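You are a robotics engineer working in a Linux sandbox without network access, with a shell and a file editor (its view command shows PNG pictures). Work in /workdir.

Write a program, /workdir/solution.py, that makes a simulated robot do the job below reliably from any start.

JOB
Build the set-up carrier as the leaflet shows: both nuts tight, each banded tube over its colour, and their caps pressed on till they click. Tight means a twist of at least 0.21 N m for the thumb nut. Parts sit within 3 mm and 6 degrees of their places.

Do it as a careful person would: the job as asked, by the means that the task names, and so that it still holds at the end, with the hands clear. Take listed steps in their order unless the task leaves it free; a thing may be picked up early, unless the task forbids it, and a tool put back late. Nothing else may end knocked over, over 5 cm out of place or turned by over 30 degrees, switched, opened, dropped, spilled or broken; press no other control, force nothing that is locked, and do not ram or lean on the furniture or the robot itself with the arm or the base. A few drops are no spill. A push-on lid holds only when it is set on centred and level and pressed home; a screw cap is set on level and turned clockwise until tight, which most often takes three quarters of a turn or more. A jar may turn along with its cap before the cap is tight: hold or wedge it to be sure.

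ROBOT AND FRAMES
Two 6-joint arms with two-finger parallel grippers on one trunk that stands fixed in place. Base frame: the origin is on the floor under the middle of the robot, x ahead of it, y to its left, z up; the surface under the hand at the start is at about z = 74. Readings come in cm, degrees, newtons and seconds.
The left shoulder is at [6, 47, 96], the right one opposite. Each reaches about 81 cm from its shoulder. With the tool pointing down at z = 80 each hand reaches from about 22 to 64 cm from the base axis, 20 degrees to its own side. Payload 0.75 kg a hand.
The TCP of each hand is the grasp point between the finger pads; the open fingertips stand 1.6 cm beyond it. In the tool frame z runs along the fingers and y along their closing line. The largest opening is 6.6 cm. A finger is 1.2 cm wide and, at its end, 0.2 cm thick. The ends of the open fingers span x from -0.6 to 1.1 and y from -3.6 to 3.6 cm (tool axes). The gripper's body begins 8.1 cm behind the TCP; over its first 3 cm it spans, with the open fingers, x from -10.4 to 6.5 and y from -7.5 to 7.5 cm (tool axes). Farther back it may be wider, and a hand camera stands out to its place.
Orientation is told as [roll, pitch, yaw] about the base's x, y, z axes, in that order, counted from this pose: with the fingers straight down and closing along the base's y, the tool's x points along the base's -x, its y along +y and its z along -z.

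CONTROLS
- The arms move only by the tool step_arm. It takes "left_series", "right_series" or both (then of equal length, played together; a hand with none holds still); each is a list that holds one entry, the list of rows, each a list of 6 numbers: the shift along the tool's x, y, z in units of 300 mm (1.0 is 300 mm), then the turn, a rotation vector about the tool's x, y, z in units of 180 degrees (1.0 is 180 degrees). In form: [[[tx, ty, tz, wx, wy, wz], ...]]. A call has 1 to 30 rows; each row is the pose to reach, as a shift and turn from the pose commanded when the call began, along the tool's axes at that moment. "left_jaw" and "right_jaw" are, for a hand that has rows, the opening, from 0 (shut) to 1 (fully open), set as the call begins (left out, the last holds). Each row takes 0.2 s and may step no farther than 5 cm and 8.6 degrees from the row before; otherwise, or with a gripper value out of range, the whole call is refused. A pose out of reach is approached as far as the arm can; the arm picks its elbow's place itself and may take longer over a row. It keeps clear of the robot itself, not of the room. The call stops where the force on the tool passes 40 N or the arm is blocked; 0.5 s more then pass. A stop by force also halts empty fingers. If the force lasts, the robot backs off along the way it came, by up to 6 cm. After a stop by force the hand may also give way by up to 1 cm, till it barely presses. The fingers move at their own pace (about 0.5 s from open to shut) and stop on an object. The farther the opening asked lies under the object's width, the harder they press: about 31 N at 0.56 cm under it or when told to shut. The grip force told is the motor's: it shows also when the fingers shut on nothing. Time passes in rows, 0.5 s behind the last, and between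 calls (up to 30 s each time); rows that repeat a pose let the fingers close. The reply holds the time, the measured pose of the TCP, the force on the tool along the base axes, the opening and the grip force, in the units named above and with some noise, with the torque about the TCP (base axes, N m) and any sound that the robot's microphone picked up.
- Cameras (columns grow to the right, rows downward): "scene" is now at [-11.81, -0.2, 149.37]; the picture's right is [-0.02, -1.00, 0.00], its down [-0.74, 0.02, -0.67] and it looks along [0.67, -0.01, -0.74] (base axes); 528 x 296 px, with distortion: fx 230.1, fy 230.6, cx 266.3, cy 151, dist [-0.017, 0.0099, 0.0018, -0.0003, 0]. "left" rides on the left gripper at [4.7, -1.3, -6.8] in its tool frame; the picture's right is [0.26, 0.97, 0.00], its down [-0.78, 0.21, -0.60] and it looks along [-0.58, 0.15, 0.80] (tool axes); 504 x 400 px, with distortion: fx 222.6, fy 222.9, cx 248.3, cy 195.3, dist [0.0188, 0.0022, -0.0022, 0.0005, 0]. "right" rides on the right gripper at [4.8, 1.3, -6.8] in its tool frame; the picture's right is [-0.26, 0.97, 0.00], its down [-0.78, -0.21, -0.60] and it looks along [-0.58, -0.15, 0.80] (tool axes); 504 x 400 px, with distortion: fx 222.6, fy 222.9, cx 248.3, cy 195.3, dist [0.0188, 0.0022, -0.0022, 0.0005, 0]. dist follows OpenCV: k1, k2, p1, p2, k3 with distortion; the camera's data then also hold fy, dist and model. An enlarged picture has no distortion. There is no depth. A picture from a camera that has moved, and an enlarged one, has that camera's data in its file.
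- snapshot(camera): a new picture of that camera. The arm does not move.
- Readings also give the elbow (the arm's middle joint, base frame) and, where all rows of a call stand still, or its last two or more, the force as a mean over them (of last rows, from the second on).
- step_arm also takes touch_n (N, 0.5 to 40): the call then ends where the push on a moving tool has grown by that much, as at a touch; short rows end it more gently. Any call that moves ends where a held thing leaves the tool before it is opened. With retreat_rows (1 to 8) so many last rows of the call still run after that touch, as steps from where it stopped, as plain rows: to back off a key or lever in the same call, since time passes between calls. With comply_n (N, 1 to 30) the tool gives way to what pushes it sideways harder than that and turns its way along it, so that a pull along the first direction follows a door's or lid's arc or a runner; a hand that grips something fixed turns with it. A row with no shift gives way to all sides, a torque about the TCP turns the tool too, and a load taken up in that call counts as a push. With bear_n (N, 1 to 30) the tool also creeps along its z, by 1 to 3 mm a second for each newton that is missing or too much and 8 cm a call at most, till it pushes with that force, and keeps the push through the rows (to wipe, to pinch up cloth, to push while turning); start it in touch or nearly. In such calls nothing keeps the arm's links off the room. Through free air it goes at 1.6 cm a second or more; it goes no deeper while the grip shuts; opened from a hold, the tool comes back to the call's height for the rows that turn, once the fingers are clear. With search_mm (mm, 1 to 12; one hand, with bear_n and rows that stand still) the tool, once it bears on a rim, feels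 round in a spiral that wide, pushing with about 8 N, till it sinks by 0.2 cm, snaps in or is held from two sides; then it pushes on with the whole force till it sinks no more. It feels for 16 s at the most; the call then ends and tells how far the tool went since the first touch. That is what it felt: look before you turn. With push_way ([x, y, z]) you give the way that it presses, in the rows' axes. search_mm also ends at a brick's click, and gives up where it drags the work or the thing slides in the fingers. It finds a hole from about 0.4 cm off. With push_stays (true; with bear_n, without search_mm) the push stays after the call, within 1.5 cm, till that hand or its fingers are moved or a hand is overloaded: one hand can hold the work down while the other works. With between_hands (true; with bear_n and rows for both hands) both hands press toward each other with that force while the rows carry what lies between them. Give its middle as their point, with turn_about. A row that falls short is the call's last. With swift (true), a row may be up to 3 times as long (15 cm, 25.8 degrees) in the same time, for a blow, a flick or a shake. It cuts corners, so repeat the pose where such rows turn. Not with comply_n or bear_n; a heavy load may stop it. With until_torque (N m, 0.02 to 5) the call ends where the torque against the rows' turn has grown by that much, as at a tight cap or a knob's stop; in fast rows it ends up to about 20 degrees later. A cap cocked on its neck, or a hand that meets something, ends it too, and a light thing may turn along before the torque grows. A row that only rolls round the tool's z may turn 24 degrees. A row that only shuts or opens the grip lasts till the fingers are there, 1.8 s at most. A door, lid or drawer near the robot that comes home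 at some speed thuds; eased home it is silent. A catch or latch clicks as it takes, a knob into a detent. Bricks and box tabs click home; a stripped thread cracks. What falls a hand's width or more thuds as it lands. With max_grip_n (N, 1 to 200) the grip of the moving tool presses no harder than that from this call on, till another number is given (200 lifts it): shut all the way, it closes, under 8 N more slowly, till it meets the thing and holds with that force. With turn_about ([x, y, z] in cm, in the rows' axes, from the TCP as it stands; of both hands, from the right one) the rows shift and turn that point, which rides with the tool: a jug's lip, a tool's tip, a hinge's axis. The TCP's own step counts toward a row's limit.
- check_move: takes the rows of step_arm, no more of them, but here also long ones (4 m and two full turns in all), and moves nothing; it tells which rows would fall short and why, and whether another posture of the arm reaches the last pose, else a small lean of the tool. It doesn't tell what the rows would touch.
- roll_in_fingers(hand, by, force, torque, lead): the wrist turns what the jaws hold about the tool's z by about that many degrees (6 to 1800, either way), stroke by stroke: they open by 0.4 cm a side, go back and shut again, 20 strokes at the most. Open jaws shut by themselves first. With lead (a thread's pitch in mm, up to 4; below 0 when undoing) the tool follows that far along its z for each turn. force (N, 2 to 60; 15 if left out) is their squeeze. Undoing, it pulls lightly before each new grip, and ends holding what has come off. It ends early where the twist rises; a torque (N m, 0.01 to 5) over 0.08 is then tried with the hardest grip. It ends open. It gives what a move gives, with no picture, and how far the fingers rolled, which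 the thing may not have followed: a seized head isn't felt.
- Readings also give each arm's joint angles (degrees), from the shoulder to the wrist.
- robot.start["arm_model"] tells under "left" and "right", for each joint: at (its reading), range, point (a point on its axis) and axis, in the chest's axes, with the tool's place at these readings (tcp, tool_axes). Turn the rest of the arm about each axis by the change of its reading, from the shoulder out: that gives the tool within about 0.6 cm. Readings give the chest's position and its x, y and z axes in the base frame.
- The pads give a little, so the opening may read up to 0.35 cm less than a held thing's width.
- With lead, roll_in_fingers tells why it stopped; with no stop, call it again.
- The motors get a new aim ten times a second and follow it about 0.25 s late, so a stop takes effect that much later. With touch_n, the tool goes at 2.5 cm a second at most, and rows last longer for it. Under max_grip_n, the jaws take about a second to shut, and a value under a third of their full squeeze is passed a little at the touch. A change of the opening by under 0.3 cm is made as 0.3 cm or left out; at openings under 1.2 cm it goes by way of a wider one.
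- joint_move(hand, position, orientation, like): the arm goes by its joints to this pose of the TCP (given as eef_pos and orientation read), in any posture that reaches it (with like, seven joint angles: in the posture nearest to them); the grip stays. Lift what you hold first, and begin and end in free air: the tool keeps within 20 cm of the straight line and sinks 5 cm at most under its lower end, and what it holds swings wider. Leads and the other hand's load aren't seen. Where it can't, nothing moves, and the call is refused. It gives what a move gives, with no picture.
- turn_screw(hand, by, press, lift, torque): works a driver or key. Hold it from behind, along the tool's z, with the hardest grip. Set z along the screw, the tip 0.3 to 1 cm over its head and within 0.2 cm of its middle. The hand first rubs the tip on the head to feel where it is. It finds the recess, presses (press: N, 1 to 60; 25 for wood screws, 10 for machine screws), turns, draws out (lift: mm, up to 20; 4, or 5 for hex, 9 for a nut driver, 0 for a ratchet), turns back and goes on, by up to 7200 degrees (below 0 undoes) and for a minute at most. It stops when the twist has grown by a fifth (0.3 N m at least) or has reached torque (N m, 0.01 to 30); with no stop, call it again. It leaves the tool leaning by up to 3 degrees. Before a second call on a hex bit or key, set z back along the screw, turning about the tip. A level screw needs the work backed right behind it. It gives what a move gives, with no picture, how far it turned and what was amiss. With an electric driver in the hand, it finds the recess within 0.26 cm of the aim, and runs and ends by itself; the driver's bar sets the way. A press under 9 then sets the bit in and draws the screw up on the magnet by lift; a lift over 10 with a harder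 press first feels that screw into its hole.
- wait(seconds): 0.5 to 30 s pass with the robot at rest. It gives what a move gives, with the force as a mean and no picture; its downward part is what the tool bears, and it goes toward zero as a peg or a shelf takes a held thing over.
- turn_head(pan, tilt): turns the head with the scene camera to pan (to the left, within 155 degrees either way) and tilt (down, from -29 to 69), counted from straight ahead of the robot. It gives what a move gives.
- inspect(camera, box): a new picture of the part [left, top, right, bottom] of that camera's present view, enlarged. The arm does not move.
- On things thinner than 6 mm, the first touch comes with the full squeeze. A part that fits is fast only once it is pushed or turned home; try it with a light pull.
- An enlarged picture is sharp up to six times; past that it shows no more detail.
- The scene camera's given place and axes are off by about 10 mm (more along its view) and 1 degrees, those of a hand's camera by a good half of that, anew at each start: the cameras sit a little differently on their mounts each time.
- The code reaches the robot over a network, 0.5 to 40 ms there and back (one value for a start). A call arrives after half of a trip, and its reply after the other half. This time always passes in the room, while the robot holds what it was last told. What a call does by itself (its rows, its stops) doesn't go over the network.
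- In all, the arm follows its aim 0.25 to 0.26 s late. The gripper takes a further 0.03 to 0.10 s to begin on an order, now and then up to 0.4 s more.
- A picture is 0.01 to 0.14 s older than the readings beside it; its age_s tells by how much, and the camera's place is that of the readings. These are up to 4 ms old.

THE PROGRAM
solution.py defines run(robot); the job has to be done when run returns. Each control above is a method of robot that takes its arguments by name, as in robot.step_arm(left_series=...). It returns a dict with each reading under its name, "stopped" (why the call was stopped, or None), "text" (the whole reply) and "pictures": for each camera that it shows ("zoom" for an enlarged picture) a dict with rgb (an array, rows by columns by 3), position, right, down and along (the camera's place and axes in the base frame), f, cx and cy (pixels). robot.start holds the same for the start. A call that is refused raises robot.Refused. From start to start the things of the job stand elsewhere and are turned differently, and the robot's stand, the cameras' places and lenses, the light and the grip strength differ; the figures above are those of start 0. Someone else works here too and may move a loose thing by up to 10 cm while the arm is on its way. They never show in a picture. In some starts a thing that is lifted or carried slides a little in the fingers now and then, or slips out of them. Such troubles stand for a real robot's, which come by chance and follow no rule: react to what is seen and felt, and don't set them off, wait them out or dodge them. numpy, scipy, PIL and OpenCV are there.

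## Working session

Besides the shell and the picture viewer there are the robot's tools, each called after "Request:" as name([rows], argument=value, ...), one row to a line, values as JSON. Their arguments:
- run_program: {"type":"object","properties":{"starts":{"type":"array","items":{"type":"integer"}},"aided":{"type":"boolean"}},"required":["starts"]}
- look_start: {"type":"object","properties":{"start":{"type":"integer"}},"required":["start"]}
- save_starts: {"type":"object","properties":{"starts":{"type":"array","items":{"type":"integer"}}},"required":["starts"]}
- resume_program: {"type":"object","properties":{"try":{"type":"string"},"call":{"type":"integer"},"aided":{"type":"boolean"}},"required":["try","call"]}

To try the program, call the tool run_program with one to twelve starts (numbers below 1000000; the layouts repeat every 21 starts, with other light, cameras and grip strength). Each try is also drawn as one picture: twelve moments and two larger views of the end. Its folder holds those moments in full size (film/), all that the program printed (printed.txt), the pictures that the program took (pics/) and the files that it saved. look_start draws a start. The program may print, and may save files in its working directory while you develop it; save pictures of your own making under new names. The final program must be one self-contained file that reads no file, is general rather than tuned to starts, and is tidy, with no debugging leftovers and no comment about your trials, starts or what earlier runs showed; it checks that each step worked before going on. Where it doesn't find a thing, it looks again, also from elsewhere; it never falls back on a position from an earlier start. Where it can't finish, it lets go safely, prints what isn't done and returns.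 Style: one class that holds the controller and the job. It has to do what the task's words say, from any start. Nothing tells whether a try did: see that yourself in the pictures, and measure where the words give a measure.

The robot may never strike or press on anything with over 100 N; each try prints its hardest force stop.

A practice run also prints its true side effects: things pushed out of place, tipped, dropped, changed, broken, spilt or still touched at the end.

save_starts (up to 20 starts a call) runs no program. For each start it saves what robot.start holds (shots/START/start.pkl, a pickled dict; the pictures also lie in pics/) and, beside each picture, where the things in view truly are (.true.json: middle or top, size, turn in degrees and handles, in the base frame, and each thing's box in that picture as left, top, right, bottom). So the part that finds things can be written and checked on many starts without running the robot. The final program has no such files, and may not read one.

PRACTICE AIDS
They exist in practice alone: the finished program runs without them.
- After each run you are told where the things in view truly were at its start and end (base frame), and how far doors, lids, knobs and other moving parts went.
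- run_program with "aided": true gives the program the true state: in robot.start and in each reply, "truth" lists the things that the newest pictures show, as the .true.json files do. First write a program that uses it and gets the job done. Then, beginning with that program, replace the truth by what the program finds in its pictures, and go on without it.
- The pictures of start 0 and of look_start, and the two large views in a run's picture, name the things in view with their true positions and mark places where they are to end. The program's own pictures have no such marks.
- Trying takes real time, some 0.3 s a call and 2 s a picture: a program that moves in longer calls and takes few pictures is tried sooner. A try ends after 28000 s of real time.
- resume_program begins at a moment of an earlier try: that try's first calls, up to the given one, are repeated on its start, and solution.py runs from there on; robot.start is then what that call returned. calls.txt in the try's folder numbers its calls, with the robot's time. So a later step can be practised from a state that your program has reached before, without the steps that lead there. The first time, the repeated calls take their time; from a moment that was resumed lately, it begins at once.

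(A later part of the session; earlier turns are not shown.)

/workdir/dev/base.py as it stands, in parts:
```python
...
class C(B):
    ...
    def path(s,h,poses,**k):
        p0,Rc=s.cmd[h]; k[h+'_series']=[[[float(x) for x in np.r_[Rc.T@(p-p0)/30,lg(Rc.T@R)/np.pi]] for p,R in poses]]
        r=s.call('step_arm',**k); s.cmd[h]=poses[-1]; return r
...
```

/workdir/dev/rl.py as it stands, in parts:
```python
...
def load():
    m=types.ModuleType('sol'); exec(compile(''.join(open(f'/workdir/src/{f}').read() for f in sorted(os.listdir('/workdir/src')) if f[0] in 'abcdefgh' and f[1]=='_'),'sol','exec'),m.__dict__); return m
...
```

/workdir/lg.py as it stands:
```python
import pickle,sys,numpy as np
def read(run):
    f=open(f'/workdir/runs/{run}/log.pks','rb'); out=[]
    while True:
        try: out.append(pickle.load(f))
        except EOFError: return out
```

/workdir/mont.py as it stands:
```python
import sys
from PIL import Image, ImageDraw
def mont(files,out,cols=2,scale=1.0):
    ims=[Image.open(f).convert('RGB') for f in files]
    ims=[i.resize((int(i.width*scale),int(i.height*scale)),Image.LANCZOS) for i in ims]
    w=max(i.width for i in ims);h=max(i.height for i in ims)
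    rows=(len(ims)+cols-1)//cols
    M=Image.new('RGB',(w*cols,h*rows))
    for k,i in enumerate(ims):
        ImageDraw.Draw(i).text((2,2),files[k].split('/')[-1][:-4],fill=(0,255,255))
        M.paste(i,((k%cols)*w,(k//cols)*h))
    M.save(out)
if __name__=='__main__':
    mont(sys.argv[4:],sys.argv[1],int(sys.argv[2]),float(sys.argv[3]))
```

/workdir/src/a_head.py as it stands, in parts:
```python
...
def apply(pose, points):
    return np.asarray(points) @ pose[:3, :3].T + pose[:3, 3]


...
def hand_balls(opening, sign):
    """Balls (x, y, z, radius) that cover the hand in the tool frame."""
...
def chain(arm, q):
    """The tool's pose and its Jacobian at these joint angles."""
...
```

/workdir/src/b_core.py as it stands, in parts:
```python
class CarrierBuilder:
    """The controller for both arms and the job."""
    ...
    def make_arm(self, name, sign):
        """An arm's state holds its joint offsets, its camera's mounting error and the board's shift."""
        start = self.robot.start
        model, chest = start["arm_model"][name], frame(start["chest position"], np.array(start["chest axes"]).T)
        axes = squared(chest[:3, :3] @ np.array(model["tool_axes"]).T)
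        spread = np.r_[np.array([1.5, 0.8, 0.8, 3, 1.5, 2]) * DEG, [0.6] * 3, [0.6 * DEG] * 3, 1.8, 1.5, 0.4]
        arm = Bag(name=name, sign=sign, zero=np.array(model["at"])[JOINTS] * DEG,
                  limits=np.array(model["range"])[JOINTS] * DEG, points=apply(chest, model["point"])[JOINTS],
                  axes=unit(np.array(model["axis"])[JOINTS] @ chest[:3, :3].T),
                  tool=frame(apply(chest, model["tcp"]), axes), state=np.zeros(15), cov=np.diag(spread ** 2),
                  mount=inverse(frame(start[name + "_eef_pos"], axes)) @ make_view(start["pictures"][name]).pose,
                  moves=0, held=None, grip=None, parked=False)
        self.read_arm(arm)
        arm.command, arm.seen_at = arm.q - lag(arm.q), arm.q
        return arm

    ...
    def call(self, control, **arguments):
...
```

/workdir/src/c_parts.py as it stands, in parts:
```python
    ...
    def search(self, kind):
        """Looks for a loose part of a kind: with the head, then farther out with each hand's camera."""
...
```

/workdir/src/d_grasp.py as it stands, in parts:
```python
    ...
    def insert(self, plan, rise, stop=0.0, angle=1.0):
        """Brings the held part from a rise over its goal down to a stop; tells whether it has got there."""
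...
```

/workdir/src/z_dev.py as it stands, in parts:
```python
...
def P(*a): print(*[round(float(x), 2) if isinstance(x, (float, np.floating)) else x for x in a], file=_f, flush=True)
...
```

```bash
cd /workdir && grep -h "^real" runs/021_*/out.txt | tr '\n' ';'; echo; grep -c "out of reach" runs/021_*/out.txt | tr '\n' ' '; echo; grep -h "out of reach" runs/021_start140/out.txt | head -1 | cut -c1-400; sed -n '/===== nut 2/,$p' runs/021_start140/out.txt | grep -v "out of reach" | cut -c1-170 | sed 's/; the commanded.*//' | head -70
```

```text
real 2537.97 cpu 89.92 calls 598;real 2869.28 cpu 128.73 calls 674;real 2761.0 cpu 90.99 calls 661;real 2626.11 cpu 95.52 calls 650;real 2541.45 cpu 90.77 calls 604;real 4121.96 cpu 54.3 calls 850;real 2697.88 cpu 86.49 calls 613;real 2709.83 cpu 85.84 calls 599;real 2542.04 cpu 78.75 calls 629;real 2073.42 cpu 67.63 calls 449;real 2655.09 cpu 102.59 calls 708;real 2172.41 cpu 77.07 calls 473;
runs/021_start126/out.txt:0 runs/021_start127/out.txt:17 runs/021_start128/out.txt:0 runs/021_start129/out.txt:1 runs/021_start130/out.txt:0 runs/021_start132/out.txt:0 runs/021_start133/out.txt:0 runs/021_start134/out.txt:0 runs/021_start136/out.txt:0 runs/021_start138/out.txt:0 runs/021_start139/out.txt:7 runs/021_start140/out.txt:19 
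   # 264 step_arm None | left hand out of reach, approached as far as the arm can: row 20 (row 20: the arm would meet the robot's body; short by 1.0 cm and 1.0 degrees)
===== nut 2 257 441.4
 plan nut [-21.79  31.12  -0.15] ax[-52.5  23. ] t89 -> None 0.29
 plan nut [-21.79  31.12  -0.15] ax[-52.5  23. ] t89 -> None 0.28
  loose nut 1 [-21.86  30.63  -0.21] ax[-53.   21.6] t87 TILTED 0.82 0.85 ERR [ 0.3  -0.27 -0.67] true t90
  loose nut 3 [-22.18  30.86   0.36] ax[-52.6  22.6] t89 TILTED 0.82 0.84 ERR [-0.02 -0.03 -0.13] true t90
 plan nut [-22.18  30.86   0.36] ax[-52.6  22.6] t89 -> left yaw157 lean-25 roll-9 z0.37 st22.7 | yaw-93 lean39 roll0 z1.51 st41.0 [-19.21   7.     0.61] False 13.86 0.67
  settle 272 False 4 [-0.38 -0.55  3.3 ] -> [-0.48 -0.33  3.18] [0.17 0.63 0.43]
 plan nut [-22.19  30.87   0.37] ax[-52.7  22.5] t90 -> left yaw157 lean-25 roll-9 z0.38 st22.6 | yaw-93 lean39 roll0 z1.51 st41.0 [-19.21   7.     0.61] False 13.87 0.69
 plan nut [-22.19  30.87   0.37] ax[-52.7  22.5] t90 -> left yaw157 lean-25 roll-9 z0.38 st22.6 | yaw-93 lean39 roll0 z1.51 st41.0 [-19.21   7.     0.61] False 13.87 0.66
  loose nut 1 [-22.07  30.81   0.5 ] ax[-50.   26.2] t100 TILTED 0.76 0.74 ERR [ 0.13 -0.02 -0.14] true t90
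  loose nut 3 [-22.08  30.83   0.17] ax[-52.4  20.7] t100 TILTED 0.79 0.77 ERR [ 0.09 -0.09 -0.47] true t90
 plan nut [-22.08  30.83   0.17] ax[-52.4  20.7] t100 -> None 0.26
 plan nut [-22.08  30.83   0.17] ax[-52.4  20.7] t100 -> None 0.27
 plan nut [-22.08  30.83   0.17] ax[-52.4  20.7] t100 -> None 0.3
  loose nut 1 [-21.88  30.77  -0.01] ax[-53.5  20.4] t87 TILTED 0.82 0.84 ERR [ 0.27 -0.14 -0.48] true t90
  loose nut 3 [-22.13  30.91   0.45] ax[-52.9  22. ] t90 TILTED 0.82 0.84 ERR [ 0.03  0.02 -0.05] true t90
 plan nut [-22.13  30.91   0.45] ax[-52.9  22. ] t90 -> left yaw157 lean-26 roll-9 z0.45 st22.7 | yaw-93 lean39 roll0 z1.51 st41.0 [-19.21   7.     0.61] False 13.8 0.65
  settle 297 False 4 [-0.4  -0.3   3.37] -> [-0.54 -0.26  3.21] [ 0.42  0.86 -0.79]
 plan nut [-22.13  30.92   0.45] ax[-52.9  22. ] t90 -> left yaw157 lean-26 roll-9 z0.45 st22.7 | yaw-93 lean39 roll0 z1.51 st41.0 [-19.21   7.     0.61] False 13.8 0.66
 plan nut [-22.13  30.92   0.45] ax[-52.9  22. ] t90 -> left yaw157 lean-26 roll-9 z0.45 st22.7 | yaw-93 lean39 roll0 z1.51 st41.0 [-19.21   7.     0.61] False 13.8 0.66
  loose nut 1 [-22.07  30.82   0.56] ax[-50.8  24.2] t101 TILTED 0.78 0.75 ERR [ 0.13 -0.05 -0.1 ] true t90
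  loose nut 3 [-22.07  30.82   0.28] ax[-52.7  19.6] t101 TILTED 0.8 0.75 ERR [ 0.09 -0.11 -0.38] true t90
 plan nut [-22.07  30.82   0.28] ax[-52.7  19.6] t101 -> None 0.29
 plan nut [-22.07  30.82   0.28] ax[-52.7  19.6] t101 -> None 0.31
 plan nut [-22.07  30.82   0.28] ax[-52.7  19.6] t101 -> None 0.29
  loose nut 1 [-21.76  30.7   -0.21] ax[-53.6  19.9] t87 TILTED 0.81 0.82 ERR [ 0.39 -0.22 -0.67] true t90
  loose nut 3 [-23.89  31.66   0.46] ax[ 52.8 -22.2] t90 TILTED 0.82 0.85 ERR [-0.25  0.15 -0.05] true t90
 plan nut [-23.89  31.66   0.46] ax[ 52.8 -22.2] t90 -> left yaw-23 lean-26 roll4 z0.45 st38.3 | yaw-93 lean39 roll0 z1.51 st41.0 [-19.21   7.     0.61] False 11.67 0.82
  look 315 l 0.34/4 [-22.3  30.7   4.2] d [0. 0. 0.] [0. 0. 0.]
  look 319 l 0.14/4 [-22.2  31.    1.1] d [0. 0. 0.] [0. 0. 0.]
  grip 319 True 0.75 0.72 o 2.7 in [1.25 0.   1.4 ] d [-0.02  0.    0.01] [ 0.35 -0.05 -0.68] sp [0.04 0.05 0.14] [-23.82  31.7    0.44] ax[ 52.6 -22.6] t89 ERR [-0.18  0
  grip 322 True 0.75 0.72 o 2.7 in [1.26 0.   1.42] d [ 0.01 -0.    0.02] [ 0.02 -0.1  -0.03] sp [0.05 0.13 0.07] [-19.15   7.04   2.36] ax[ -1.4 -24.5] t25 ERR [ 0.03  0
  grip 324 True 0.78 0.75 o 2.7 in [ 1.25 -0.    1.41] d [-0.   -0.   -0.01] [-0.01  0.02  0.02] sp [0.05 0.13 0.07] [-19.16   6.99   1.2 ] ax[ -0.8 -25.3] t26 ERR [ 0.03
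  lower (0.02 -0.21 0.04|3)
   end 325 t 559.1 [-19.21   6.65   2.53] F [ 0.2 -1.6  2.6] [0.01, 0.06, 0.0] o 2.7 33.1 [-19.19   6.79   0.65] ax[ -1.6 -24.3] t25
 plan nut [-19.21   7.     0.  ] ax[0. 0.] t0 -> right yaw64 lean-0 roll0 z1.00 st53.4 | yaw30 lean-0 roll0 z4.95 st50.1 [  0.   -15.5    3.95] True 1.45 0.57
 plan nut [-19.21   7.     0.  ] ax[0. 0.] t0 -> right yaw64 lean-0 roll0 z1.00 st53.4 | yaw30 lean-0 roll0 z4.95 st50.1 [  0.   -15.5    3.95] True 1.45 0.58
  loose nut 1 [-19.33   6.85  -0.  ] ax[-0. -0.] t0 flat 0.76 0.74 ERR [-0.03 -0.05 -0.  ] true t180
 plan nut [-19.33   6.85  -0.  ] ax[-0. -0.] t0 -> right yaw64 lean0 roll-0 z1.00 st53.2 | yaw30 lean-0 roll0 z4.95 st50.1 [  0.   -15.5    3.95] True 1.45 0.6
  grip 340 True 0.78 0.69 o 2.9 in [0.24 0.01 2.11] d [-0.    0.01  0.15] [0.32 0.02 0.01] sp [0.05 0.06 0.11] [-19.38   6.94  -0.15] ax[ 0.2 -0.5] t0 ERR [-0.08 -0.07 -0
  grip 343 True 0.79 0.72 o 2.9 in [ 0.22 -0.    2.21] d [-0.02 -0.01  0.1 ] [-0.25 -0.02 -0.  ] sp [0.06 0.04 0.1 ] [  0.18 -15.63   7.11] ax[-0.4 -0.1] t0 ERR [-0.03 -0
  grip 347 True 0.81 0.74 o 2.9 in [ 0.17 -0.    2.29] d [-0.05 -0.    0.08] [ 0.09 -0.01  0.  ] sp [0.06 0.04 0.11] [  0.09 -15.54   5.55] ax[0.1 0.1] t0 ERR [-0.01 -0.0
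  lower (0.10 0.01 1.03|2) (-0.05 -0.04 0.38|2) (-0.10 -0.03 -0.12|1)
   end 350 t 594.4 [  0.09 -15.42   6.11] F [-8.1 -4.8  0.7] [0.06, -0.04, -0.01] o 2.9 33.2 [ -0.1  -15.53   3.83] ax[ 0.1 -0. ] t0
  grip 351 True 0.82 0.77 o 2.9 in [ 0.16 -0.01  2.33] d [-0.02 -0.01  0.05] [-0.14  0.01 -0.  ] sp [0.06 0.04 0.1 ] [ -0.06 -15.53   3.8 ] ax[0.2 0. ] t0 ERR [ 0.04 -0.0
 SEATED 355 nut True [  0.02 -15.55   3.93] ax[-0.1 -0.4] t0 0.6 0.56 ERR [ 0.01 -0.05  0.73] true t180
 strokes right 25 0.0 [-165, 15]
  stroke 363 6 (180.0, False) 0.47 [-0.14, 0.12, 0.14] [-1.2, -0.7, -0.6] 2.68
  stroke 366 3 (0.0, False) 0.41
  stroke 368 2 (0.0, False) 0.41
  stroke 370 2 (0.0, False) 0.41
  stroke 372 2 (0.0, False) 0.41
  stroke 374 2 (0.0, False) 0.41
  stroke 379 5 (180.0, False) 0.41 [0.05, -0.09, 0.1] [-3.3, -1.7, -0.9] 2.68
  stroke 385 5 (180.0, False) 0.0 [-0.01, -0.1, 0.08] [-0.6, -0.2, -1.8] 2.68
  stroke 389 4 (180.0, False) 0.0 [-0.02, 0.11, 0.07] [3.6, 1.2, -0.3] 2.68
  stroke 393 4 (180.0, False) 0.0 [-0.07, 0.0, 0.15] [4.5, 2.6, -1.1] 2.68
  stroke 398 4 (180.0, False) 0.0 [0.07, -0.09, 0.12] [-3.9, -2.9, -0.3] 2.68
  stroke 402 4 (180.0, False) 0.0 [-0.03, -0.05, 0.12] [-1.0, -0.4, 0.3] 2.68
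  stroke 406 4 (180.0, False) 0.0 [0.07, -0.02, 0.07] [0.5, 0.3, -1.9] 2.7
  stroke 411 4 (180.0, False) 0.0 [-0.01, -0.14, 0.11] [-5.7, -3.1, -0.4] 2.68
  stroke 415 4 (180.0, False) 0.0 [-0.01, 0.16, 0.09] [3.1, 1.6, 0.4] 2.68
  stroke 419 4 (180.0, False) 0.0 [0.05, -0.09, 0.12] [-2.9, -1.6, -0.2] 2.7
  stroke 424 4 (180.0, False) 0.0 [0.04, 0.01, 0.07] [-3.9, -2.2, 1.0] 2.68
  stroke 428 4 (180.0, False) 0.0 [-0.07, 0.12, 0.08] [1.7, 0.4, -0.3] 2.68
  stroke 432 4 (180.0, False) 0.0 [0.05, -0.05, 0.06] [0.1, -0.3, -2.5] 2.68
  stroke 437 4 (180.0, False) 0.0 [-0.02, -0.08, 0.07] [-1.3, -0.9, -0.5] 2.68
  stroke 442 5 (180.0, False) 0.0 [-0.04, 0.03, 0.14] [-0.3, 0.4, -1.1] 2.68
  stroke 446 4 (180.0, False) 0.0 [-0.01, 0.06, 0.07] [-4.4, -2.7, 0.3] 2.68
  stroke 451 4 (180.0, False) 0.0 [-0.03, 0.09, 0.06] [3.7, 2.6, -0.9] 2.68
```

```bash
cd /workdir && ls runs/021_start140 | grep -E "o0(2[5-9]|3[0-5])" | tr '\n' ' '; cat > dev/crop.py <<'EOF'
import sys; sys.path.insert(0,'/workdir')
from lg import *
import cv2
# crop raw pictures round the cyan overlay:  crop.py OUT run:file ...
out=[]; cache={}
for a in sys.argv[2:]:
    run,f=a.split(':'); import glob
    f=glob.glob(f'/workdir/runs/{run}/o{int(f):04d}_*')[-1]
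    if run not in cache: cache[run]={n:r for n,c,k,r in read(run)}
    n=int(f.split('/')[-1][1:5]); o=cv2.imread(f).astype(int)
    m=(o[...,0]-o[...,2]>90)&(o[...,1]-o[...,2]>90); v,u=np.nonzero(m); cu,cv_=np.median(u)/1.5,np.median(v)/1.5; h=max(25,1.0*max(np.ptp(np.percentile(u,[2,98])),np.ptp(np.percentile(v,[2,98])))/1.5*0.8)
    rgb=list(cache[run][n]['pictures'].values())[0]['rgb']
    im=cv2.resize(cv2.getRectSubPix(rgb,(int(2*h),int(2*h)),(cu,cv_)),(300,300),interpolation=cv2.INTER_CUBIC)[...,::-1].copy(); cv2.putText(im,str(n),(3,14),0,0.5,(255,0,255)); out.append(im)
while len(out)%4: out.append(0*out[0])
cv2.imwrite(sys.argv[1],np.vstack([np.hstack(out[i:i+4]) for i in range(0,len(out),4)]))
EOF
```

```text
o0259_nut15.jpg o0261_nut15.jpg o0263_nut15.jpg o0277_nut15.jpg o0279_nut15.jpg o0281_nut15.jpg o0283_nut15.jpg o0285_nut15.jpg o0287_nut15.jpg o0303_nut15.jpg o0305_nut15.jpg o0307_nut15.jpg o0309_nut15.jpg o0311_nut15.jpg o0313_nut15.jpg o0315_look.jpg o0319_grip.jpg o0319_look.jpg o0322_grip.jpg o0324_grip.jpg o0330_nut15.jpg o0340_grip.jpg o0343_grip.jpg o0347_grip.jpg o0351_grip.jpg o0355_seated.jpg 
```

```bash
cd /workdir && r=021_start140; python3 dev/crop.py v/m.png $r:259 $r:261 $r:263 $r:277 $r:319 $r:330 $r:343 020_start105:160
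```

```text
(no output)
```

View /workdir/v/m.png

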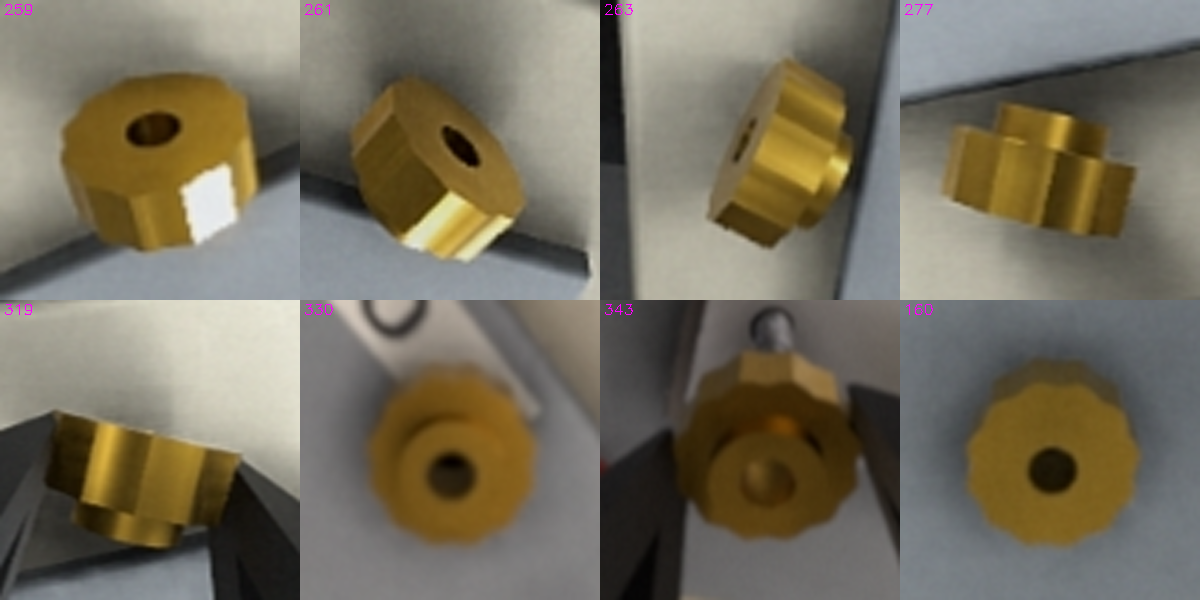

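```bash
cd /workdir && cat > dev/oor.py <<'EOF'
from rl import *
import re,glob
S=load(); np=S.np; np.set_printoptions(precision=1,suppress=True,linewidth=200)
for run in sys.argv[1:]:
    L=read(run); d=S.CarrierBuilder(S.Bag(start=L[-1][3])); seen=set(); lo={}
    for i,c,k,r in L[:-1]:
        d.robot=S.Bag(**{c:lambda **k: r}); d.call(c)
        if c!='step_arm': continue
        arm=d.left if 'left_series' in k else d.right; T=S.chain(arm,arm.q)[0]; b=S.hand_balls(arm.opening,arm.sign); P=S.apply(T,b[:,:3]); j=(P[:,0]-b[:,3]).argmin()
        m=re.search(r'out of reach.*?\(row \d+: (.*?)\)',r['text'])
        if m:
            key=tuple((T[:3,3]/2).round())
            if key not in seen: print(run,i,arm.name,'tcp',T[:3,3],'wrist',T[:3,3]-20*T[:3,2],'ball',P[j],b[j],m.group(1)[:70])
            seen.add(key)
        elif P[j,0]-b[j,3]<lo.get(arm.name,(99,))[0]: lo[arm.name]=(P[j,0]-b[j,3],i,P[j])
    print('  min ok',lo)
EOF
cd dev; python3 oor.py 021_start140 021_start127 021_start129 021_start139 | cut -c1-230; cd ..; sed -n '/===== cap 4/,$p' runs/021_start127/out.txt | grep -v "out of reach" | cut -c1-190 | head -12
```

```text
021_start140 264 left tcp [24.2 25.3 80.6] wrist [16.  26.5 98.8] ball [ 9.5 28.9 88.5] [-10.5   1.  -13.5   1.9] the arm would meet the robot's body; short by 1.0 cm and 1.0 degrees
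  min ok {'left': (np.float64(7.1798538213470415), 298, array([ 9.1, 29.2, 87.2])), 'right': (np.float64(18.23262401114486), 32, array([19.9,  7. , 96.5]))}
021_start127 592 right tcp [22.4  0.6 81.8] wrist [ 9.1 -0.7 96.7] ball [ 9.1 -0.7 96.7] [  0.    0.  -20.    3.8] the arm would meet the robot's body; short by 0.7 cm and 1.0 degrees
021_start127 608 right tcp [22.4  1.1 81.8] wrist [ 9.1 -0.4 96.7] ball [ 9.1 -0.4 96.7] [  0.    0.  -20.    3.8] the arm would meet the robot's body; short by 0.5 cm and 1.0 degrees
  min ok {'left': (np.float64(16.913370798980292), 580, array([18.6,  5.8, 89.8])), 'right': (np.float64(4.759871513148618), 615, array([ 8.6, -0.6, 96.7]))}
021_start129 293 right tcp [26.6  9.6 76.5] wrist [20.8  6.8 95.5] ball [12.7  9.7 86.6] [-10.5   1.  -13.5   1.9] the arm would meet the robot's body; short by 0.4 cm and 0.0 degrees
  min ok {'left': (np.float64(15.729184293062882), 277, array([ 19.5,   9.2, 102.1])), 'right': (np.float64(7.679737467082285), 284, array([ 9.6,  9. , 92.2]))}
021_start139 276 left tcp [29.2 38.8 79.2] wrist [19.9 29.4 94.2] ball [19.9 29.4 94.2] [  0.    0.  -20.    3.8] the arm would meet the robot's body; short by 0.8 cm and 4.0 degrees
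021_start139 280 left tcp [28.9 38.9 79.1] wrist [19.8 29.4 94.2] ball [19.8 29.4 94.2] [  0.    0.  -20.    3.8] the arm would meet the robot's body; short by 0.9 cm and 4.0 degrees
021_start139 289 left tcp [30.2 36.6 75.8] wrist [18.9 28.2 90. ] ball [18.9 28.2 90. ] [  0.    0.  -20.    3.8] the arm would meet the robot's body; short by 0.9 cm and 1.0 degrees
  min ok {'left': (np.float64(13.781419527941697), 170, array([17.6,  9.8, 91.8])), 'right': (np.float64(20.44137193748777), 707, array([ 22.3, -49.9, 107.9]))}
===== cap 4 578 962.6
 plan cap [-21.47  -1.94  -0.88] ax[-28.6  -2.1] t30 -> None 0.37
 plan cap [-21.47  -1.94  -0.88] ax[-28.6  -2.1] t30 -> None 0.35
  loose cap 1 [-21.86  -2.05  -0.48] ax[-27.9  -0.8] t29 TILTED 0.84 0.74 ERR [ 0.1  -0.16 -0.27] true t29
  loose cap 3 [-21.94  -1.93  -0.27] ax[-28.4  -0.9] t30 TILTED 0.8 0.68 ERR [ 0.01 -0.05 -0.07] true t29
 plan cap [-21.94  -1.93  -0.27] ax[-28.4  -0.9] t30 -> right yaw6 lean38 roll-2 z0.46 st48.8 | yaw44 lean8 roll0 z13.45 st58.3 [ 0.  -9.3 12.6] True 3.83 0.41
 plan cap [-21.94  -1.93  -0.27] ax[-28.4  -0.9] t30 -> right yaw6 lean38 roll-2 z0.46 st48.8 | yaw44 lean8 roll0 z13.45 st58.3 [ 0.  -9.3 12.6] True 3.83 0.41
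  head 590 0.86
  head 591 0.81
  loose cap 1 [-21.63  -1.92  -0.81] ax[-28.5  -2.9] t30 TILTED 0.81 0.73 ERR [ 0.32 -0.05 -0.6 ] true t29
 plan cap [-21.63  -1.92  -0.81] ax[-28.5  -2.9] t30 -> right yaw7 lean46 roll-0 z0.28 st47.8 | yaw44 lean16 roll0 z13.85 st55.5 [ 0.  -9.3 12.6] True 7.79 0.37
 plan cap [-21.63  -1.92  -0.81] ax[-28.5  -2.9] t30 -> right yaw7 lean46 roll-0 z0.28 st47.8 | yaw44 lean16 roll0 z13.85 st55.5 [ 0.  -9.3 12.6] True 7.79 0.36
```

```bash
cd /workdir && sed -n '/===== tube 2/,$p' runs/021_start138/out.txt | grep -v "out of reach" | cut -c1-230 | head -16; echo; sed -n '/===== tube 2/,$p' runs/021_start136/out.txt | grep -B9 FAILED | cut -c1-230
```

```text
===== tube 2 425 802.6
 plan tube [  6.5 -23.5   0. ] ax[0. 0.] t0 -> right yaw22 lean34 roll0 z7.20 st47.7 | yaw46 lean34 roll0 z9.80 st57.6 [0.  3.1 2.6] True 1.94 0.21
  confirm 427 True 0.78 [  6.52 -23.53  -0.  ] ax[ 0.2 -0. ] t0 top [  6.57 -23.53  11.  ] ERR [ 0.04 -0.03 -0.  ] true t0
 plan tube [  6.5 -23.5   0. ] ax[ 0.3 -0.2] t0 -> right yaw22 lean34 roll0 z7.20 st47.9 | yaw46 lean34 roll0 z9.80 st57.6 [0.  3.1 2.6] True 1.94 0.22
  grip 433 True 0.73 0.73 o 2.39 in [4.02 0.03 7.12] d [-0.26  0.03  0.12] [ 1.52 -0.59 -0.98] sp [0.04 0.01 0.01] [  6.77 -23.36   0.04] ax[-1.2 -1.3] t2 ERR [0.06 0.01 0.04] true t0
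  grip 437 False 0.37 0.37 o 2.27 in [4.02 0.03 7.12] d [0. 0. 0.] [0. 0. 0.] sp [0.04 0.03 0.03] [1.75 1.37 8.99] ax[-0.5  0.7] t1 ERR [-0.29  0.24  2.49] true t7
  grip 440 False 0.36 0.36 o 2.27 in [4.02 0.03 7.12] d [0. 0. 0.] [0. 0. 0.] sp [0.04 0.03 0.03] [1.55 1.4  9.03] ax[-0.5  0.5] t1 ERR [-0.4   0.25  2.43] true t7
  grip 443 False 0.32 0.32 o 2.29 in [4.02 0.03 7.12] d [0. 0. 0.] [0. 0. 0.] sp [0.05 0.03 0.03] [1.43 1.49 9.01] ax[-0.3  0.7] t1 ERR [-0.4   0.26  2.41] true t8
  grip 446 False 0.25 0.25 o 2.39 in [4.02 0.03 7.12] d [0. 0. 0.] [0. 0. 0.] sp [0.05 0.03 0.04] [1.25 2.08 9.09] ax[-0.9  0.3] t1 ERR [-0.54  0.5   2.49] true t12
FAILED tube 2 a tube does not go into its cup
  head 449 0.8
Traceback (most recent call last):
  File "solution.py", line 1716, in run
    try: main(d)
         ~~~~^^^
  File "solution.py", line 1732, in main

  grip 604 True 0.78 0.78 o 2.36 in [4.69 0.01 6.85] d [0.02 0.04 0.12] [-0.37 -0.32  0.28] sp [0.02 0.01 0.01] [-0.35  2.84  7.67] ax[0.8 0.6] t1 ERR [0.14 0.24 0.16] true t2
  look 609 r 0.83/213 [-0.2  3.  16.7] d [0.16 0.28 0.87] [ 1.7   0.05 -1.84]
  grip 609 True 0.78 0.78 o 2.36 in [ 4.76 -0.24  6.8 ] d [ 0.07 -0.25 -0.05] [ 0.17  1.46 -0.1 ] sp [0.02 0.01 0.01] [0.25 3.31 8.39] ax[-1.2 -0.7] t1 ERR [0.05 0.19 0.09] true t0
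  lower (0.04 -0.02 4.12|-0) (-0.04 0.06 3.53|-3) (-0.04 0.03 2.89|-3) (-0.01 0.00 2.03|-2) (-0.03 -0.01 1.10|-3) (0.03 0.05 0.58|-1) (0.01 0.02 0.06|-3)
   end 620 t 988.6 [-0.24  2.86 10.96] F [14.1 16.6 -2.6] [-0.16, 0.04, -0.09] o 2.36 33.5 [0.01 3.12 2.66] ax[-0.  -0.1] t0
  grip 621 True 0.71 0.71 o 2.36 in [ 4.59 -0.48  6.8 ] d [-0.17 -0.24 -0.  ] [ 1.26  1.04 -0.89] sp [0.03 0.02 0.02] [0.11 3.28 2.66] ax[-0.4 -1.8] t2 ERR [0.18 0.25 0.06] true t1
  look 625 r 0.73/142 [-0.2  1.5 20.6] d [ 0.7  -0.21  1.27] [ -9.21 -11.25  14.75]
  look 627 r 0.24/168 [-0.8  0.8 22.6] d [0. 0. 0.] [0. 0. 0.]
 SEATED 627 tube False [0.07 2.93 2.62] ax[-1.5  1.1] t2 0.41 0.41 ERR [0.03 0.18 0.02] true t0
FAILED tube 2 a tube does not go into its cup
```

```bash
cd /workdir && cat > dev/cl.py <<'EOF'
import sys; sys.path.insert(0,'/workdir')
from lg import *
run,a,b=sys.argv[1],int(sys.argv[2]),int(sys.argv[3]); name=sys.argv[4] if len(sys.argv)>4 else None
for n,c,k,r in read(run):
    if a<=n<=b:
        h='left' if 'left_series' in k or k.get('camera')=='left' else 'right'
        T=[(t['centre'],t.get('tilt')) for t in r.get('truth') or [] if name and name in t['name']]
        if len(T)>1 and h+'_eef_pos' in r: T=[min(T,key=lambda t:np.linalg.norm(np.array(t[0])-r[h+'_eef_pos']))]
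        if c=='step_arm': print(n,h[0],len(k[h+'_series'][0]),'t',r['t'],r[h+'_eef_pos'],'F',r[h+'_wrist_force'],'M',r[h+'_wrist_torque'],'o',r[h+'_opening'],r[h+'_grasp_force'],*T,(r['stopped'] or '')[:60])
        else: print(n,c,*T[:1])
EOF
python3 dev/cl.py 021_start138 428 440 white-b; sed -n '/===== tube 1/,$p' runs/021_start136/out.txt | cut -c1-200 | sed 's/sp \[[^]]*\]//' | grep -v "   end" | head -48
```

```text
428 r 3 t 807.6 [60.19, -24.97, 88.43] F [-9.7, -3.8, -0.7] M [-0.06, -0.08, 0.08] o 3.7 0.1 ([60.5, -24.5, 80.4], 0) 
429 r 1 t 808.3 [60.28, -24.84, 88.52] F [-9.6, -5.2, 0.9] M [0.08, -0.07, -0.01] o 3.7 0.1 ([60.5, -24.5, 80.4], 0) 
430 r 8 t 810.5 [60.35, -24.79, 83.36] F [0.7, 0.3, 2.6] M [-0.06, 0.11, 0.04] o 3.7 0.1 ([60.5, -24.5, 80.4], 0) 
431 r 1 t 811.2 [60.23, -24.83, 83.01] F [-7.0, -3.8, 1.9] M [0.06, -0.1, 0.08] o 3.7 0.1 ([60.5, -24.5, 80.4], 0) 
432 r 5 t 812.9 [60.28, -24.8, 83.02] F [-3.4, -2.1, 2.7] M [-0.2, 0.18, 0.03] o 2.39 33.3 ([60.6, -24.5, 80.4], 0) 
433 snapshot ([60.6, -24.5, 80.4], 0)
434 r 6 t 815.1 [60.05, -24.83, 86.74] F [-0.3, -0.1, -6.2] M [0.04, -0.08, 0.03] o 2.31 32.4 ([60.4, -24.5, 81.7], 1) 
435 r 14 t 818.5 [55.47, 0.05, 91.98] F [-11.8, -17.1, -2.5] M [-0.16, -0.15, -0.06] o 2.27 33.2 ([55.9, 0.1, 87.0], 6) 
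436 r 1 t 819.2 [55.49, 0.11, 91.97] F [20.1, 13.2, -1.7] M [-0.55, -0.25, -0.05] o 2.27 33.1 ([56.0, 0.2, 86.9], 7) 
437 snapshot ([56.0, 0.2, 86.9], 7)
438 r 2 t 820.6 [55.35, 0.08, 91.98] F [8.7, -0.2, -3.2] M [-0.45, -0.51, -0.03] o 2.27 32.9 ([55.9, 0.2, 87.0], 7) 
439 r 1 t 821.3 [55.3, 0.08, 91.99] F [-9.6, -18.0, -2.0] M [-0.5, -0.53, -0.06] o 2.27 33.1 ([55.9, 0.2, 87.0], 7) 
440 snapshot ([55.9, 0.2, 87.0], 7)
===== tube 1 513 863.9
 plan tube [ -1.34 -23.58   0.  ] ax[0. 0.] t0 -> right yaw31 lean29 roll0 z7.20 st44.0 | yaw46 lean29 roll0 z9.80 st58.1 [ 0.  -3.1  2.6] False 6.02 0.67
  confirm 515 True 0.82 [ -1.3  -23.56  -0.  ] ax[-0.2  0. ] t0 top [ -1.34 -23.56  11.  ] ERR [ 0.02  0.02 -0.  ] true t0
 plan tube [ -1.34 -23.58   0.  ] ax[0.  0.1] t0 -> right yaw31 lean29 roll-0 z7.20 st44.0 | yaw46 lean29 roll0 z9.80 st58.1 [ 0.  -3.1  2.6] False 6.01 0.62
  grip 522 True 0.74 0.74 o 2.38 in [3.45 0.16 7.35] d [-0.25  0.16  0.08] [ 1.49 -1.26 -0.77]  [ -1.17 -23.4    0.05] ax[-0.9 -1.5] t2 ERR [0.08 0.03 0.05] true t1
  grip 525 True 0.8 0.8 o 2.38 in [3.44 0.16 7.44] d [-0.01 -0.    0.08] [-0.04  0.16  0.02]  [-0.08 -3.11  8.72] ax[-0.1  0.6] t1 ERR [-0.06  0.02  0.02] true t1
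  SLID 529 [-0.15 -0.06 -0.02] 0.79 374.36 317.93 32.71 [array([-0.12, 15.5 ]), array([ -0.29, -15.5 ])] [([53.9, 4.0, 77.4], -90.0)]
  grip 529 True 0.8 0.8 o 2.38 in [3.44 0.16 7.43] d [-0.01 -0.   -0.  ] [ 0.04 -0.01 -0.02]  [ 0.22 -3.06  7.79] ax[0.2 0.1] t0 ERR [0.01 0.05 0.09] true t1
  grip 532 True 0.77 0.77 o 2.38 in [3.44 0.16 7.43] d [ 0.    0.   -0.01] [ 0.   -0.03 -0.  ]  [ 0.09 -3.11  7.65] ax[0.2 0.3] t0 ERR [-0.01  0.02  0.05] true t1
  lower (0.05 0.03 4.39|-1) (0.05 0.09 3.85|-0) (0.02 0.07 3.31|-2) (0.01 0.06 2.31|0) (-0.06 -0.04 1.00|-2) (-0.04 -0.02 0.26|3) (0.00 -0.05 0.09|2)
  grip 540 True 0.75 0.75 o 2.38 in [3.17 0.17 7.54] d [-0.27  0.02  0.12] [ 2.04 -0.25 -0.98]  [ 0.15 -2.96  2.7 ] ax[-1.4 -1.8] t2 ERR [-0.11 -0.03 -0.01] true t1
 SEATED 544 tube True [ 0.1  -3.1   2.68] ax[-0.5 -0.2] t1 0.77 0.77 ERR [-0.06 -0.02  0.08] true t0
 plan tube [ 0.  -3.1  2.6] ax[0. 0.] t0 -> left yaw-44 lean29 roll0 z9.80 st56.8 | yaw-35 lean29 roll0 z9.80 st49.1 [0.  9.3 2.6] True 1.32 0.23
  SLID 547 [0.25 0.2  0.03] 0.7 333.16 192.77 103.68 [array([ 0.1 , 15.72]), array([  0.  , -15.28])] [([53.9, 4.0, 77.4], -90.0)]
  confirm 547 True 0.77 [ 0.02 -3.11  2.6 ] ax[0.2 0. ] t0 top [ 0.05 -3.1  13.6 ] ERR [ 0.18  0.21 -0.  ] true t0
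 plan tube [ 0.  -3.1  2.6] ax[ 0.3 -0. ] t0 -> left yaw-43 lean29 roll-0 z9.80 st57.0 | yaw-35 lean29 roll0 z9.80 st49.1 [0.  9.3 2.6] True 1.33 0.24
  grip 553 True 0.65 0.65 o 2.38 in [3.61 0.05 7.32] d [-0.04  0.05  0.01] [ 0.26 -0.18 -0.14]  [ 0.11 -3.08  2.63] ax[-0.3 -0.2] t0 ERR [0.12 0.22 0.03] true t1
  grip 556 True 0.76 0.76 o 2.38 in [ 3.56 -0.02  7.36] d [-0.05 -0.07  0.04] [ 0.27  0.39 -0.15]  [0.15 9.09 8.91] ax[0.2 0.2] t0 ERR [0.25 0.14 0.01] true t1
  grip 558 True 0.76 0.76 o 2.38 in [ 3.56 -0.02  7.36] d [ 0. -0.  0.] [-0.    0.01  0.  ]  [0.12 9.29 8.06] ax[ 0.6 -0.4] t1 ERR [0.26 0.17 0.16] true t1
  grip 560 True 0.68 0.68 o 2.38 in [3.62 0.01 7.33] d [ 0.06  0.03 -0.03] [-0.46 -0.15  0.25]  [-0.01  9.49  7.41] ax[ 0.6 -0.7] t1 ERR [ 0.22  0.24 -0.09] true t1
  grip 562 True 0.76 0.76 o 2.38 in [ 3.56 -0.01  7.37] d [-0.06 -0.01  0.04] [ 0.46  0.09 -0.25]  [0.01 9.31 7.65] ax[-0.1 -0. ] t0 ERR [ 0.18  0.23 -0.05] true t1
  lower (-0.05 -0.16 4.86|2) (-0.15 0.08 5.09|-6) (0.01 -0.15 4.55|2) (0.04 0.03 4.21|2) (0.02 0.04 3.91|2) (-0.00 0.01 3.28|2) (-0.04 0.00 2.58|1) (-0.07 0.02 1.84|2) (0.03 -0.04 1.01|1) (-0.01 -0.01
  grip 574 True 0.72 0.72 o 2.38 in [3.56 0.07 7.38] d [-0.    0.08  0.01] [ 0.09 -0.46 -0.05]  [0.04 9.37 2.77] ax[-0.4 -0.2] t0 ERR [ 0.18  0.17 -0.03] true t1
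 SEATED 578 tube True [-0.01  9.33  2.58] ax[ 0.1 -0.1] t0 0.72 0.72 ERR [ 0.18  0.24 -0.02] true t0
SAVED 578
===== tube 2 578 944.0
 plan tube [  6.52 -23.7    0.  ] ax[0. 0.] t0 -> right yaw12 lean39 roll0 z7.20 st48.2 | yaw49 lean39 roll0 z9.80 st59.4 [0.  3.1 2.6] True 3.41 0.21
  confirm 581 True 0.75 [  6.55 -23.7   -0.  ] ax[-0.3 -0. ] t0 top [  6.48 -23.7   11.  ] ERR [-0.  0. -0.] true t0
 plan tube [  6.52 -23.7    0.  ] ax[-0.2  0. ] t0 -> right yaw12 lean39 roll-0 z7.20 st48.1 | yaw49 lean39 roll0 z9.80 st59.4 [0.  3.1 2.6] True 3.42 0.2
  grip 588 True 0.81 0.81 o 2.38 in [ 4.54 -0.08  6.78] d [-0.22 -0.08  0.15] [ 1.8   0.63 -1.36]  [  6.82 -23.7    0.08] ax[-2.5 -0.3] t2 ERR [ 0.06 -0.02  0.08] true t0
  SLID 592 [-0.04 -0.23  0.01] 0.82 186.87 147.89 75.99 [array([ 0.1 , 15.48]), array([ -0.07, -15.52])] [([53.9, 4.0, 77.4], -90.0)]
  grip 592 True 0.79 0.79 o 2.38 in [ 4.65 -0.04  6.74] d [ 0.11  0.03 -0.04] [-0.65 -0.26  0.48]  [-0.68  2.32  8.6 ] ax[1.  0.7] t1 ERR [-0.06  0.07  0.1 ] true t2
  settle 597 False 5 [-0.68 -0.78  0.8 ] -> [0.18 0.01 0.35] [ 0.43 -0.76  0.06]
  SLID 598 [-0.02  0.26  0.  ] 0.78 146.86 139.51 42.83 [array([ 0.08, 15.74]), array([ -0.09, -15.26])] [([53.9, 4.0, 77.4], -90.0)]
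  grip 598 True 0.79 0.79 o 2.38 in [ 4.67 -0.03  6.73] d [ 0.02  0.01 -0.01] [-0.19 -0.02  0.14]  [0.17 2.82 8.1 ] ax[-0.5 -0.2] t1 ERR [ 0.13  0.14 -0.  ] true t1
  settle 603 False 5 [ 0.17 -0.28  0.3 ] -> [-0.08 -0.04  0.66] [ 0.58 -0.42 -0.03]
  look 604 r 0.82/283 [-0.5  2.6 16. ] d [-0.18 -0.14 -0.68] [-1.07  0.65  0.14]
  grip 604 True 0.78 0.78 o 2.36 in [4.69 0.01 6.85] d [0.02 0.04 0.12] [-0.37 -0.32  0.28]  [-0.35  2.84  7.67] ax[0.8 0.6] t1 ERR [0.14 0.24 0.16] true t2
  look 609 r 0.83/213 [-0.2  3.  16.7] d [0.16 0.28 0.87] [ 1.7   0.05 -1.84]
  grip 609 True 0.78 0.78 o 2.36 in [ 4.76 -0.24  6.8 ] d [ 0.07 -0.25 -0.05] [ 0.17  1.46 -0.1 ]  [0.25 3.31 8.39] ax[-1.2 -0.7] t1 ERR [0.05 0.19 0.09] true t0
  lower (0.04 -0.02 4.12|-0) (-0.04 0.06 3.53|-3) (-0.04 0.03 2.89|-3) (-0.01 0.00 2.03|-2) (-0.03 -0.01 1.10|-3) (0.03 0.05 0.58|-1) (0.01 0.02 0.06|-3)
  grip 621 True 0.71 0.71 o 2.36 in [ 4.59 -0.48  6.8 ] d [-0.17 -0.24 -0.  ] [ 1.26  1.04 -0.89]  [0.11 3.28 2.66] ax[-0.4 -1.8] t2 ERR [0.18 0.25 0.06] true t1
  look 625 r 0.73/142 [-0.2  1.5 20.6] d [ 0.7  -0.21  1.27] [ -9.21 -11.25  14.75]
  look 627 r 0.24/168 [-0.8  0.8 22.6] d [0. 0. 0.] [0. 0. 0.]
 SEATED 627 tube False [0.07 2.93 2.62] ax[-1.5  1.1] t2 0.41 0.41 ERR [0.03 0.18 0.02] true t0
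FAILED tube 2 a tube does not go into its cup
  head 629 0.71
Traceback (most recent call last):
```

```bash
cd /workdir && python3 - <<'EOF'
from lg import *
import glob,re
for n,c,k,r in read('021_start136'):
    if 589<=n<=626 and c=='step_arm' and n%2: print(n,len(k['right_series'][0]),r['right_eef_pos'],r['right_joint angles'],r['right_wrist_force'])
    elif 589<=n<=627 and c=='snapshot': print(n,{a:b for a,b in r['pictures']['right'].items() if a in('age_s',)},np.round(r['pictures']['right']['position'],2))
EOF
grep -h "  grip" runs/021_*/out.txt | python3 -c "
import sys,re,numpy as np
for l in sys.stdin:
    m=re.search(r' d \[(.*?)\] \[(.*?)\]',l)
    if not m or np.linalg.norm(np.array(m.group(1).split(),float))>0.45: print(re.sub(r'sp \[.*?\]','',l)[:190].rstrip())
"; python3 mont.py v/m.png 2 0.8 runs/021_start136/o0598_grip.jpg runs/021_start136/o0604_grip.jpg runs/021_start136/o0609_grip.jpg runs/021_start136/o0627_seated.jpg
```

```text
589 6 [59.64, -18.76, 87.02] [31.4, 35.3, 0.0, 83.8, -27.0, 25.2, 43.1] [-1.1, -0.5, -6.7]
591 1 [52.81, 6.81, 92.18] [49.1, 62.3, 0.0, 21.3, -0.5, 58.8, 4.3] [-9.3, -9.7, -2.1]
592 {'age_s': 0.113} [46.48  1.96 94.75]
593 1 [53.17, 7.14, 91.08] [49.2, 64.5, 0.0, 19.2, -0.9, 58.2, 4.4] [-7.4, -8.9, -0.8]
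595 1 [53.51, 7.4, 91.53] [49.1, 63.5, 0.0, 21.1, -0.8, 55.4, 4.2] [0.3, 1.0, -5.7]
597 1 [53.4, 7.44, 91.74] [49.3, 65.3, 0.0, 17.0, -1.3, 58.2, 4.5] [-6.5, -7.5, -0.7]
598 {'age_s': 0.131} [46.93  2.56 94.01]
599 1 [53.22, 7.67, 90.65] [49.5, 68.3, 0.0, 12.8, -1.2, 60.1, 4.5] [-0.5, 0.0, -1.1]
601 1 [53.24, 7.69, 92.48] [49.5, 64.9, 0.0, 16.7, -1.4, 58.2, 5.2] [2.1, 2.9, 8.0]
603 1 [53.17, 7.63, 92.1] [49.5, 65.0, 0.0, 17.0, -1.3, 58.3, 5.0] [7.0, 8.2, -4.1]
604 {'age_s': 0.116} [46.69  2.74 94.34]
605 1 [53.2, 7.66, 92.11] [49.5, 64.8, 0.0, 17.5, -1.3, 57.8, 5.1] [-1.5, -3.6, -3.7]
607 1 [53.28, 7.72, 91.95] [49.5, 64.3, 0.0, 18.9, -1.6, 56.6, 5.1] [0.2, -0.9, -4.3]
609 {'age_s': 0.121} [46.87  2.88 94.11]
611 1 [53.18, 7.69, 90.8] [49.1, 68.2, 0.0, 12.8, 0.5, 60.1, 2.8] [1.8, 0.8, -2.3]
613 1 [53.21, 7.63, 91.16] [49.1, 65.3, 0.0, 18.0, 0.4, 57.4, 2.8] [7.7, 9.9, -2.3]
615 2 [53.27, 7.71, 89.69] [49.1, 66.0, 0.0, 19.2, 0.4, 55.8, 2.4] [9.2, 11.6, -3.3]
617 3 [53.2, 7.52, 88.18] [49.0, 63.5, 0.0, 27.3, 0.7, 50.1, 2.1] [8.7, 9.9, -2.3]
619 3 [53.19, 7.52, 86.73] [49.0, 63.6, 0.0, 29.8, 0.8, 47.3, 2.1] [10.3, 12.6, -1.0]
621 {'age_s': 0.116} [46.87  2.39 88.54]
623 8 [53.33, 7.46, 91.63] [49.0, 65.2, 0.0, 17.3, 0.2, 58.2, 2.5] [-6.9, -8.1, -0.1]
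625 {'age_s': 0.128} [46.07  1.06 96.88]
627 {'age_s': 0.102} [44.93 -0.41 98.47]
  grip LOST 248 0.0
  grip 458 True 0.76 0.76 o 2.3 in [ 3.62 -0.39  9.77] d [ 0.74 -0.43  1.94] [-0.24  3.21  0.17]  [-2.18  5.43  6.59] ax[-1.1  1.5] t2 ERR [-0.09 -0.02  0.39] true t2
  grip 461 True 0.61 0.61 o 1.95 in [ 3.44 -0.06 10.6 ] d [-0.18  0.34  0.84] [ 0.92 -2.35 -0.43]  [0.18 3.84 7.35] ax[ 0.6 -2.7] t3 ERR [ 0.24 -0.02  0.04] true t5
  grip 467 True 0.79 0.79 o 1.95 in [ 4.06  0.16 10.35] d [ 0.62  0.21 -0.26] [-3.81 -1.41  1.61]  [-0.62  2.71  7.76] ax[4.1 1.9] t5 ERR [-0.02 -0.11  0.04] true t5
  grip 513 True 0.87 0.78 o 2.59 in [0.39 0.02 1.89] d [-0.57  0.02 -0.16] [ 0.27  0.56 -0.08]  [-19.38  -9.41   0.34] ax[0.7 0.6] t1 ERR [ 0.03 -0.11 -0.06] true t1
```

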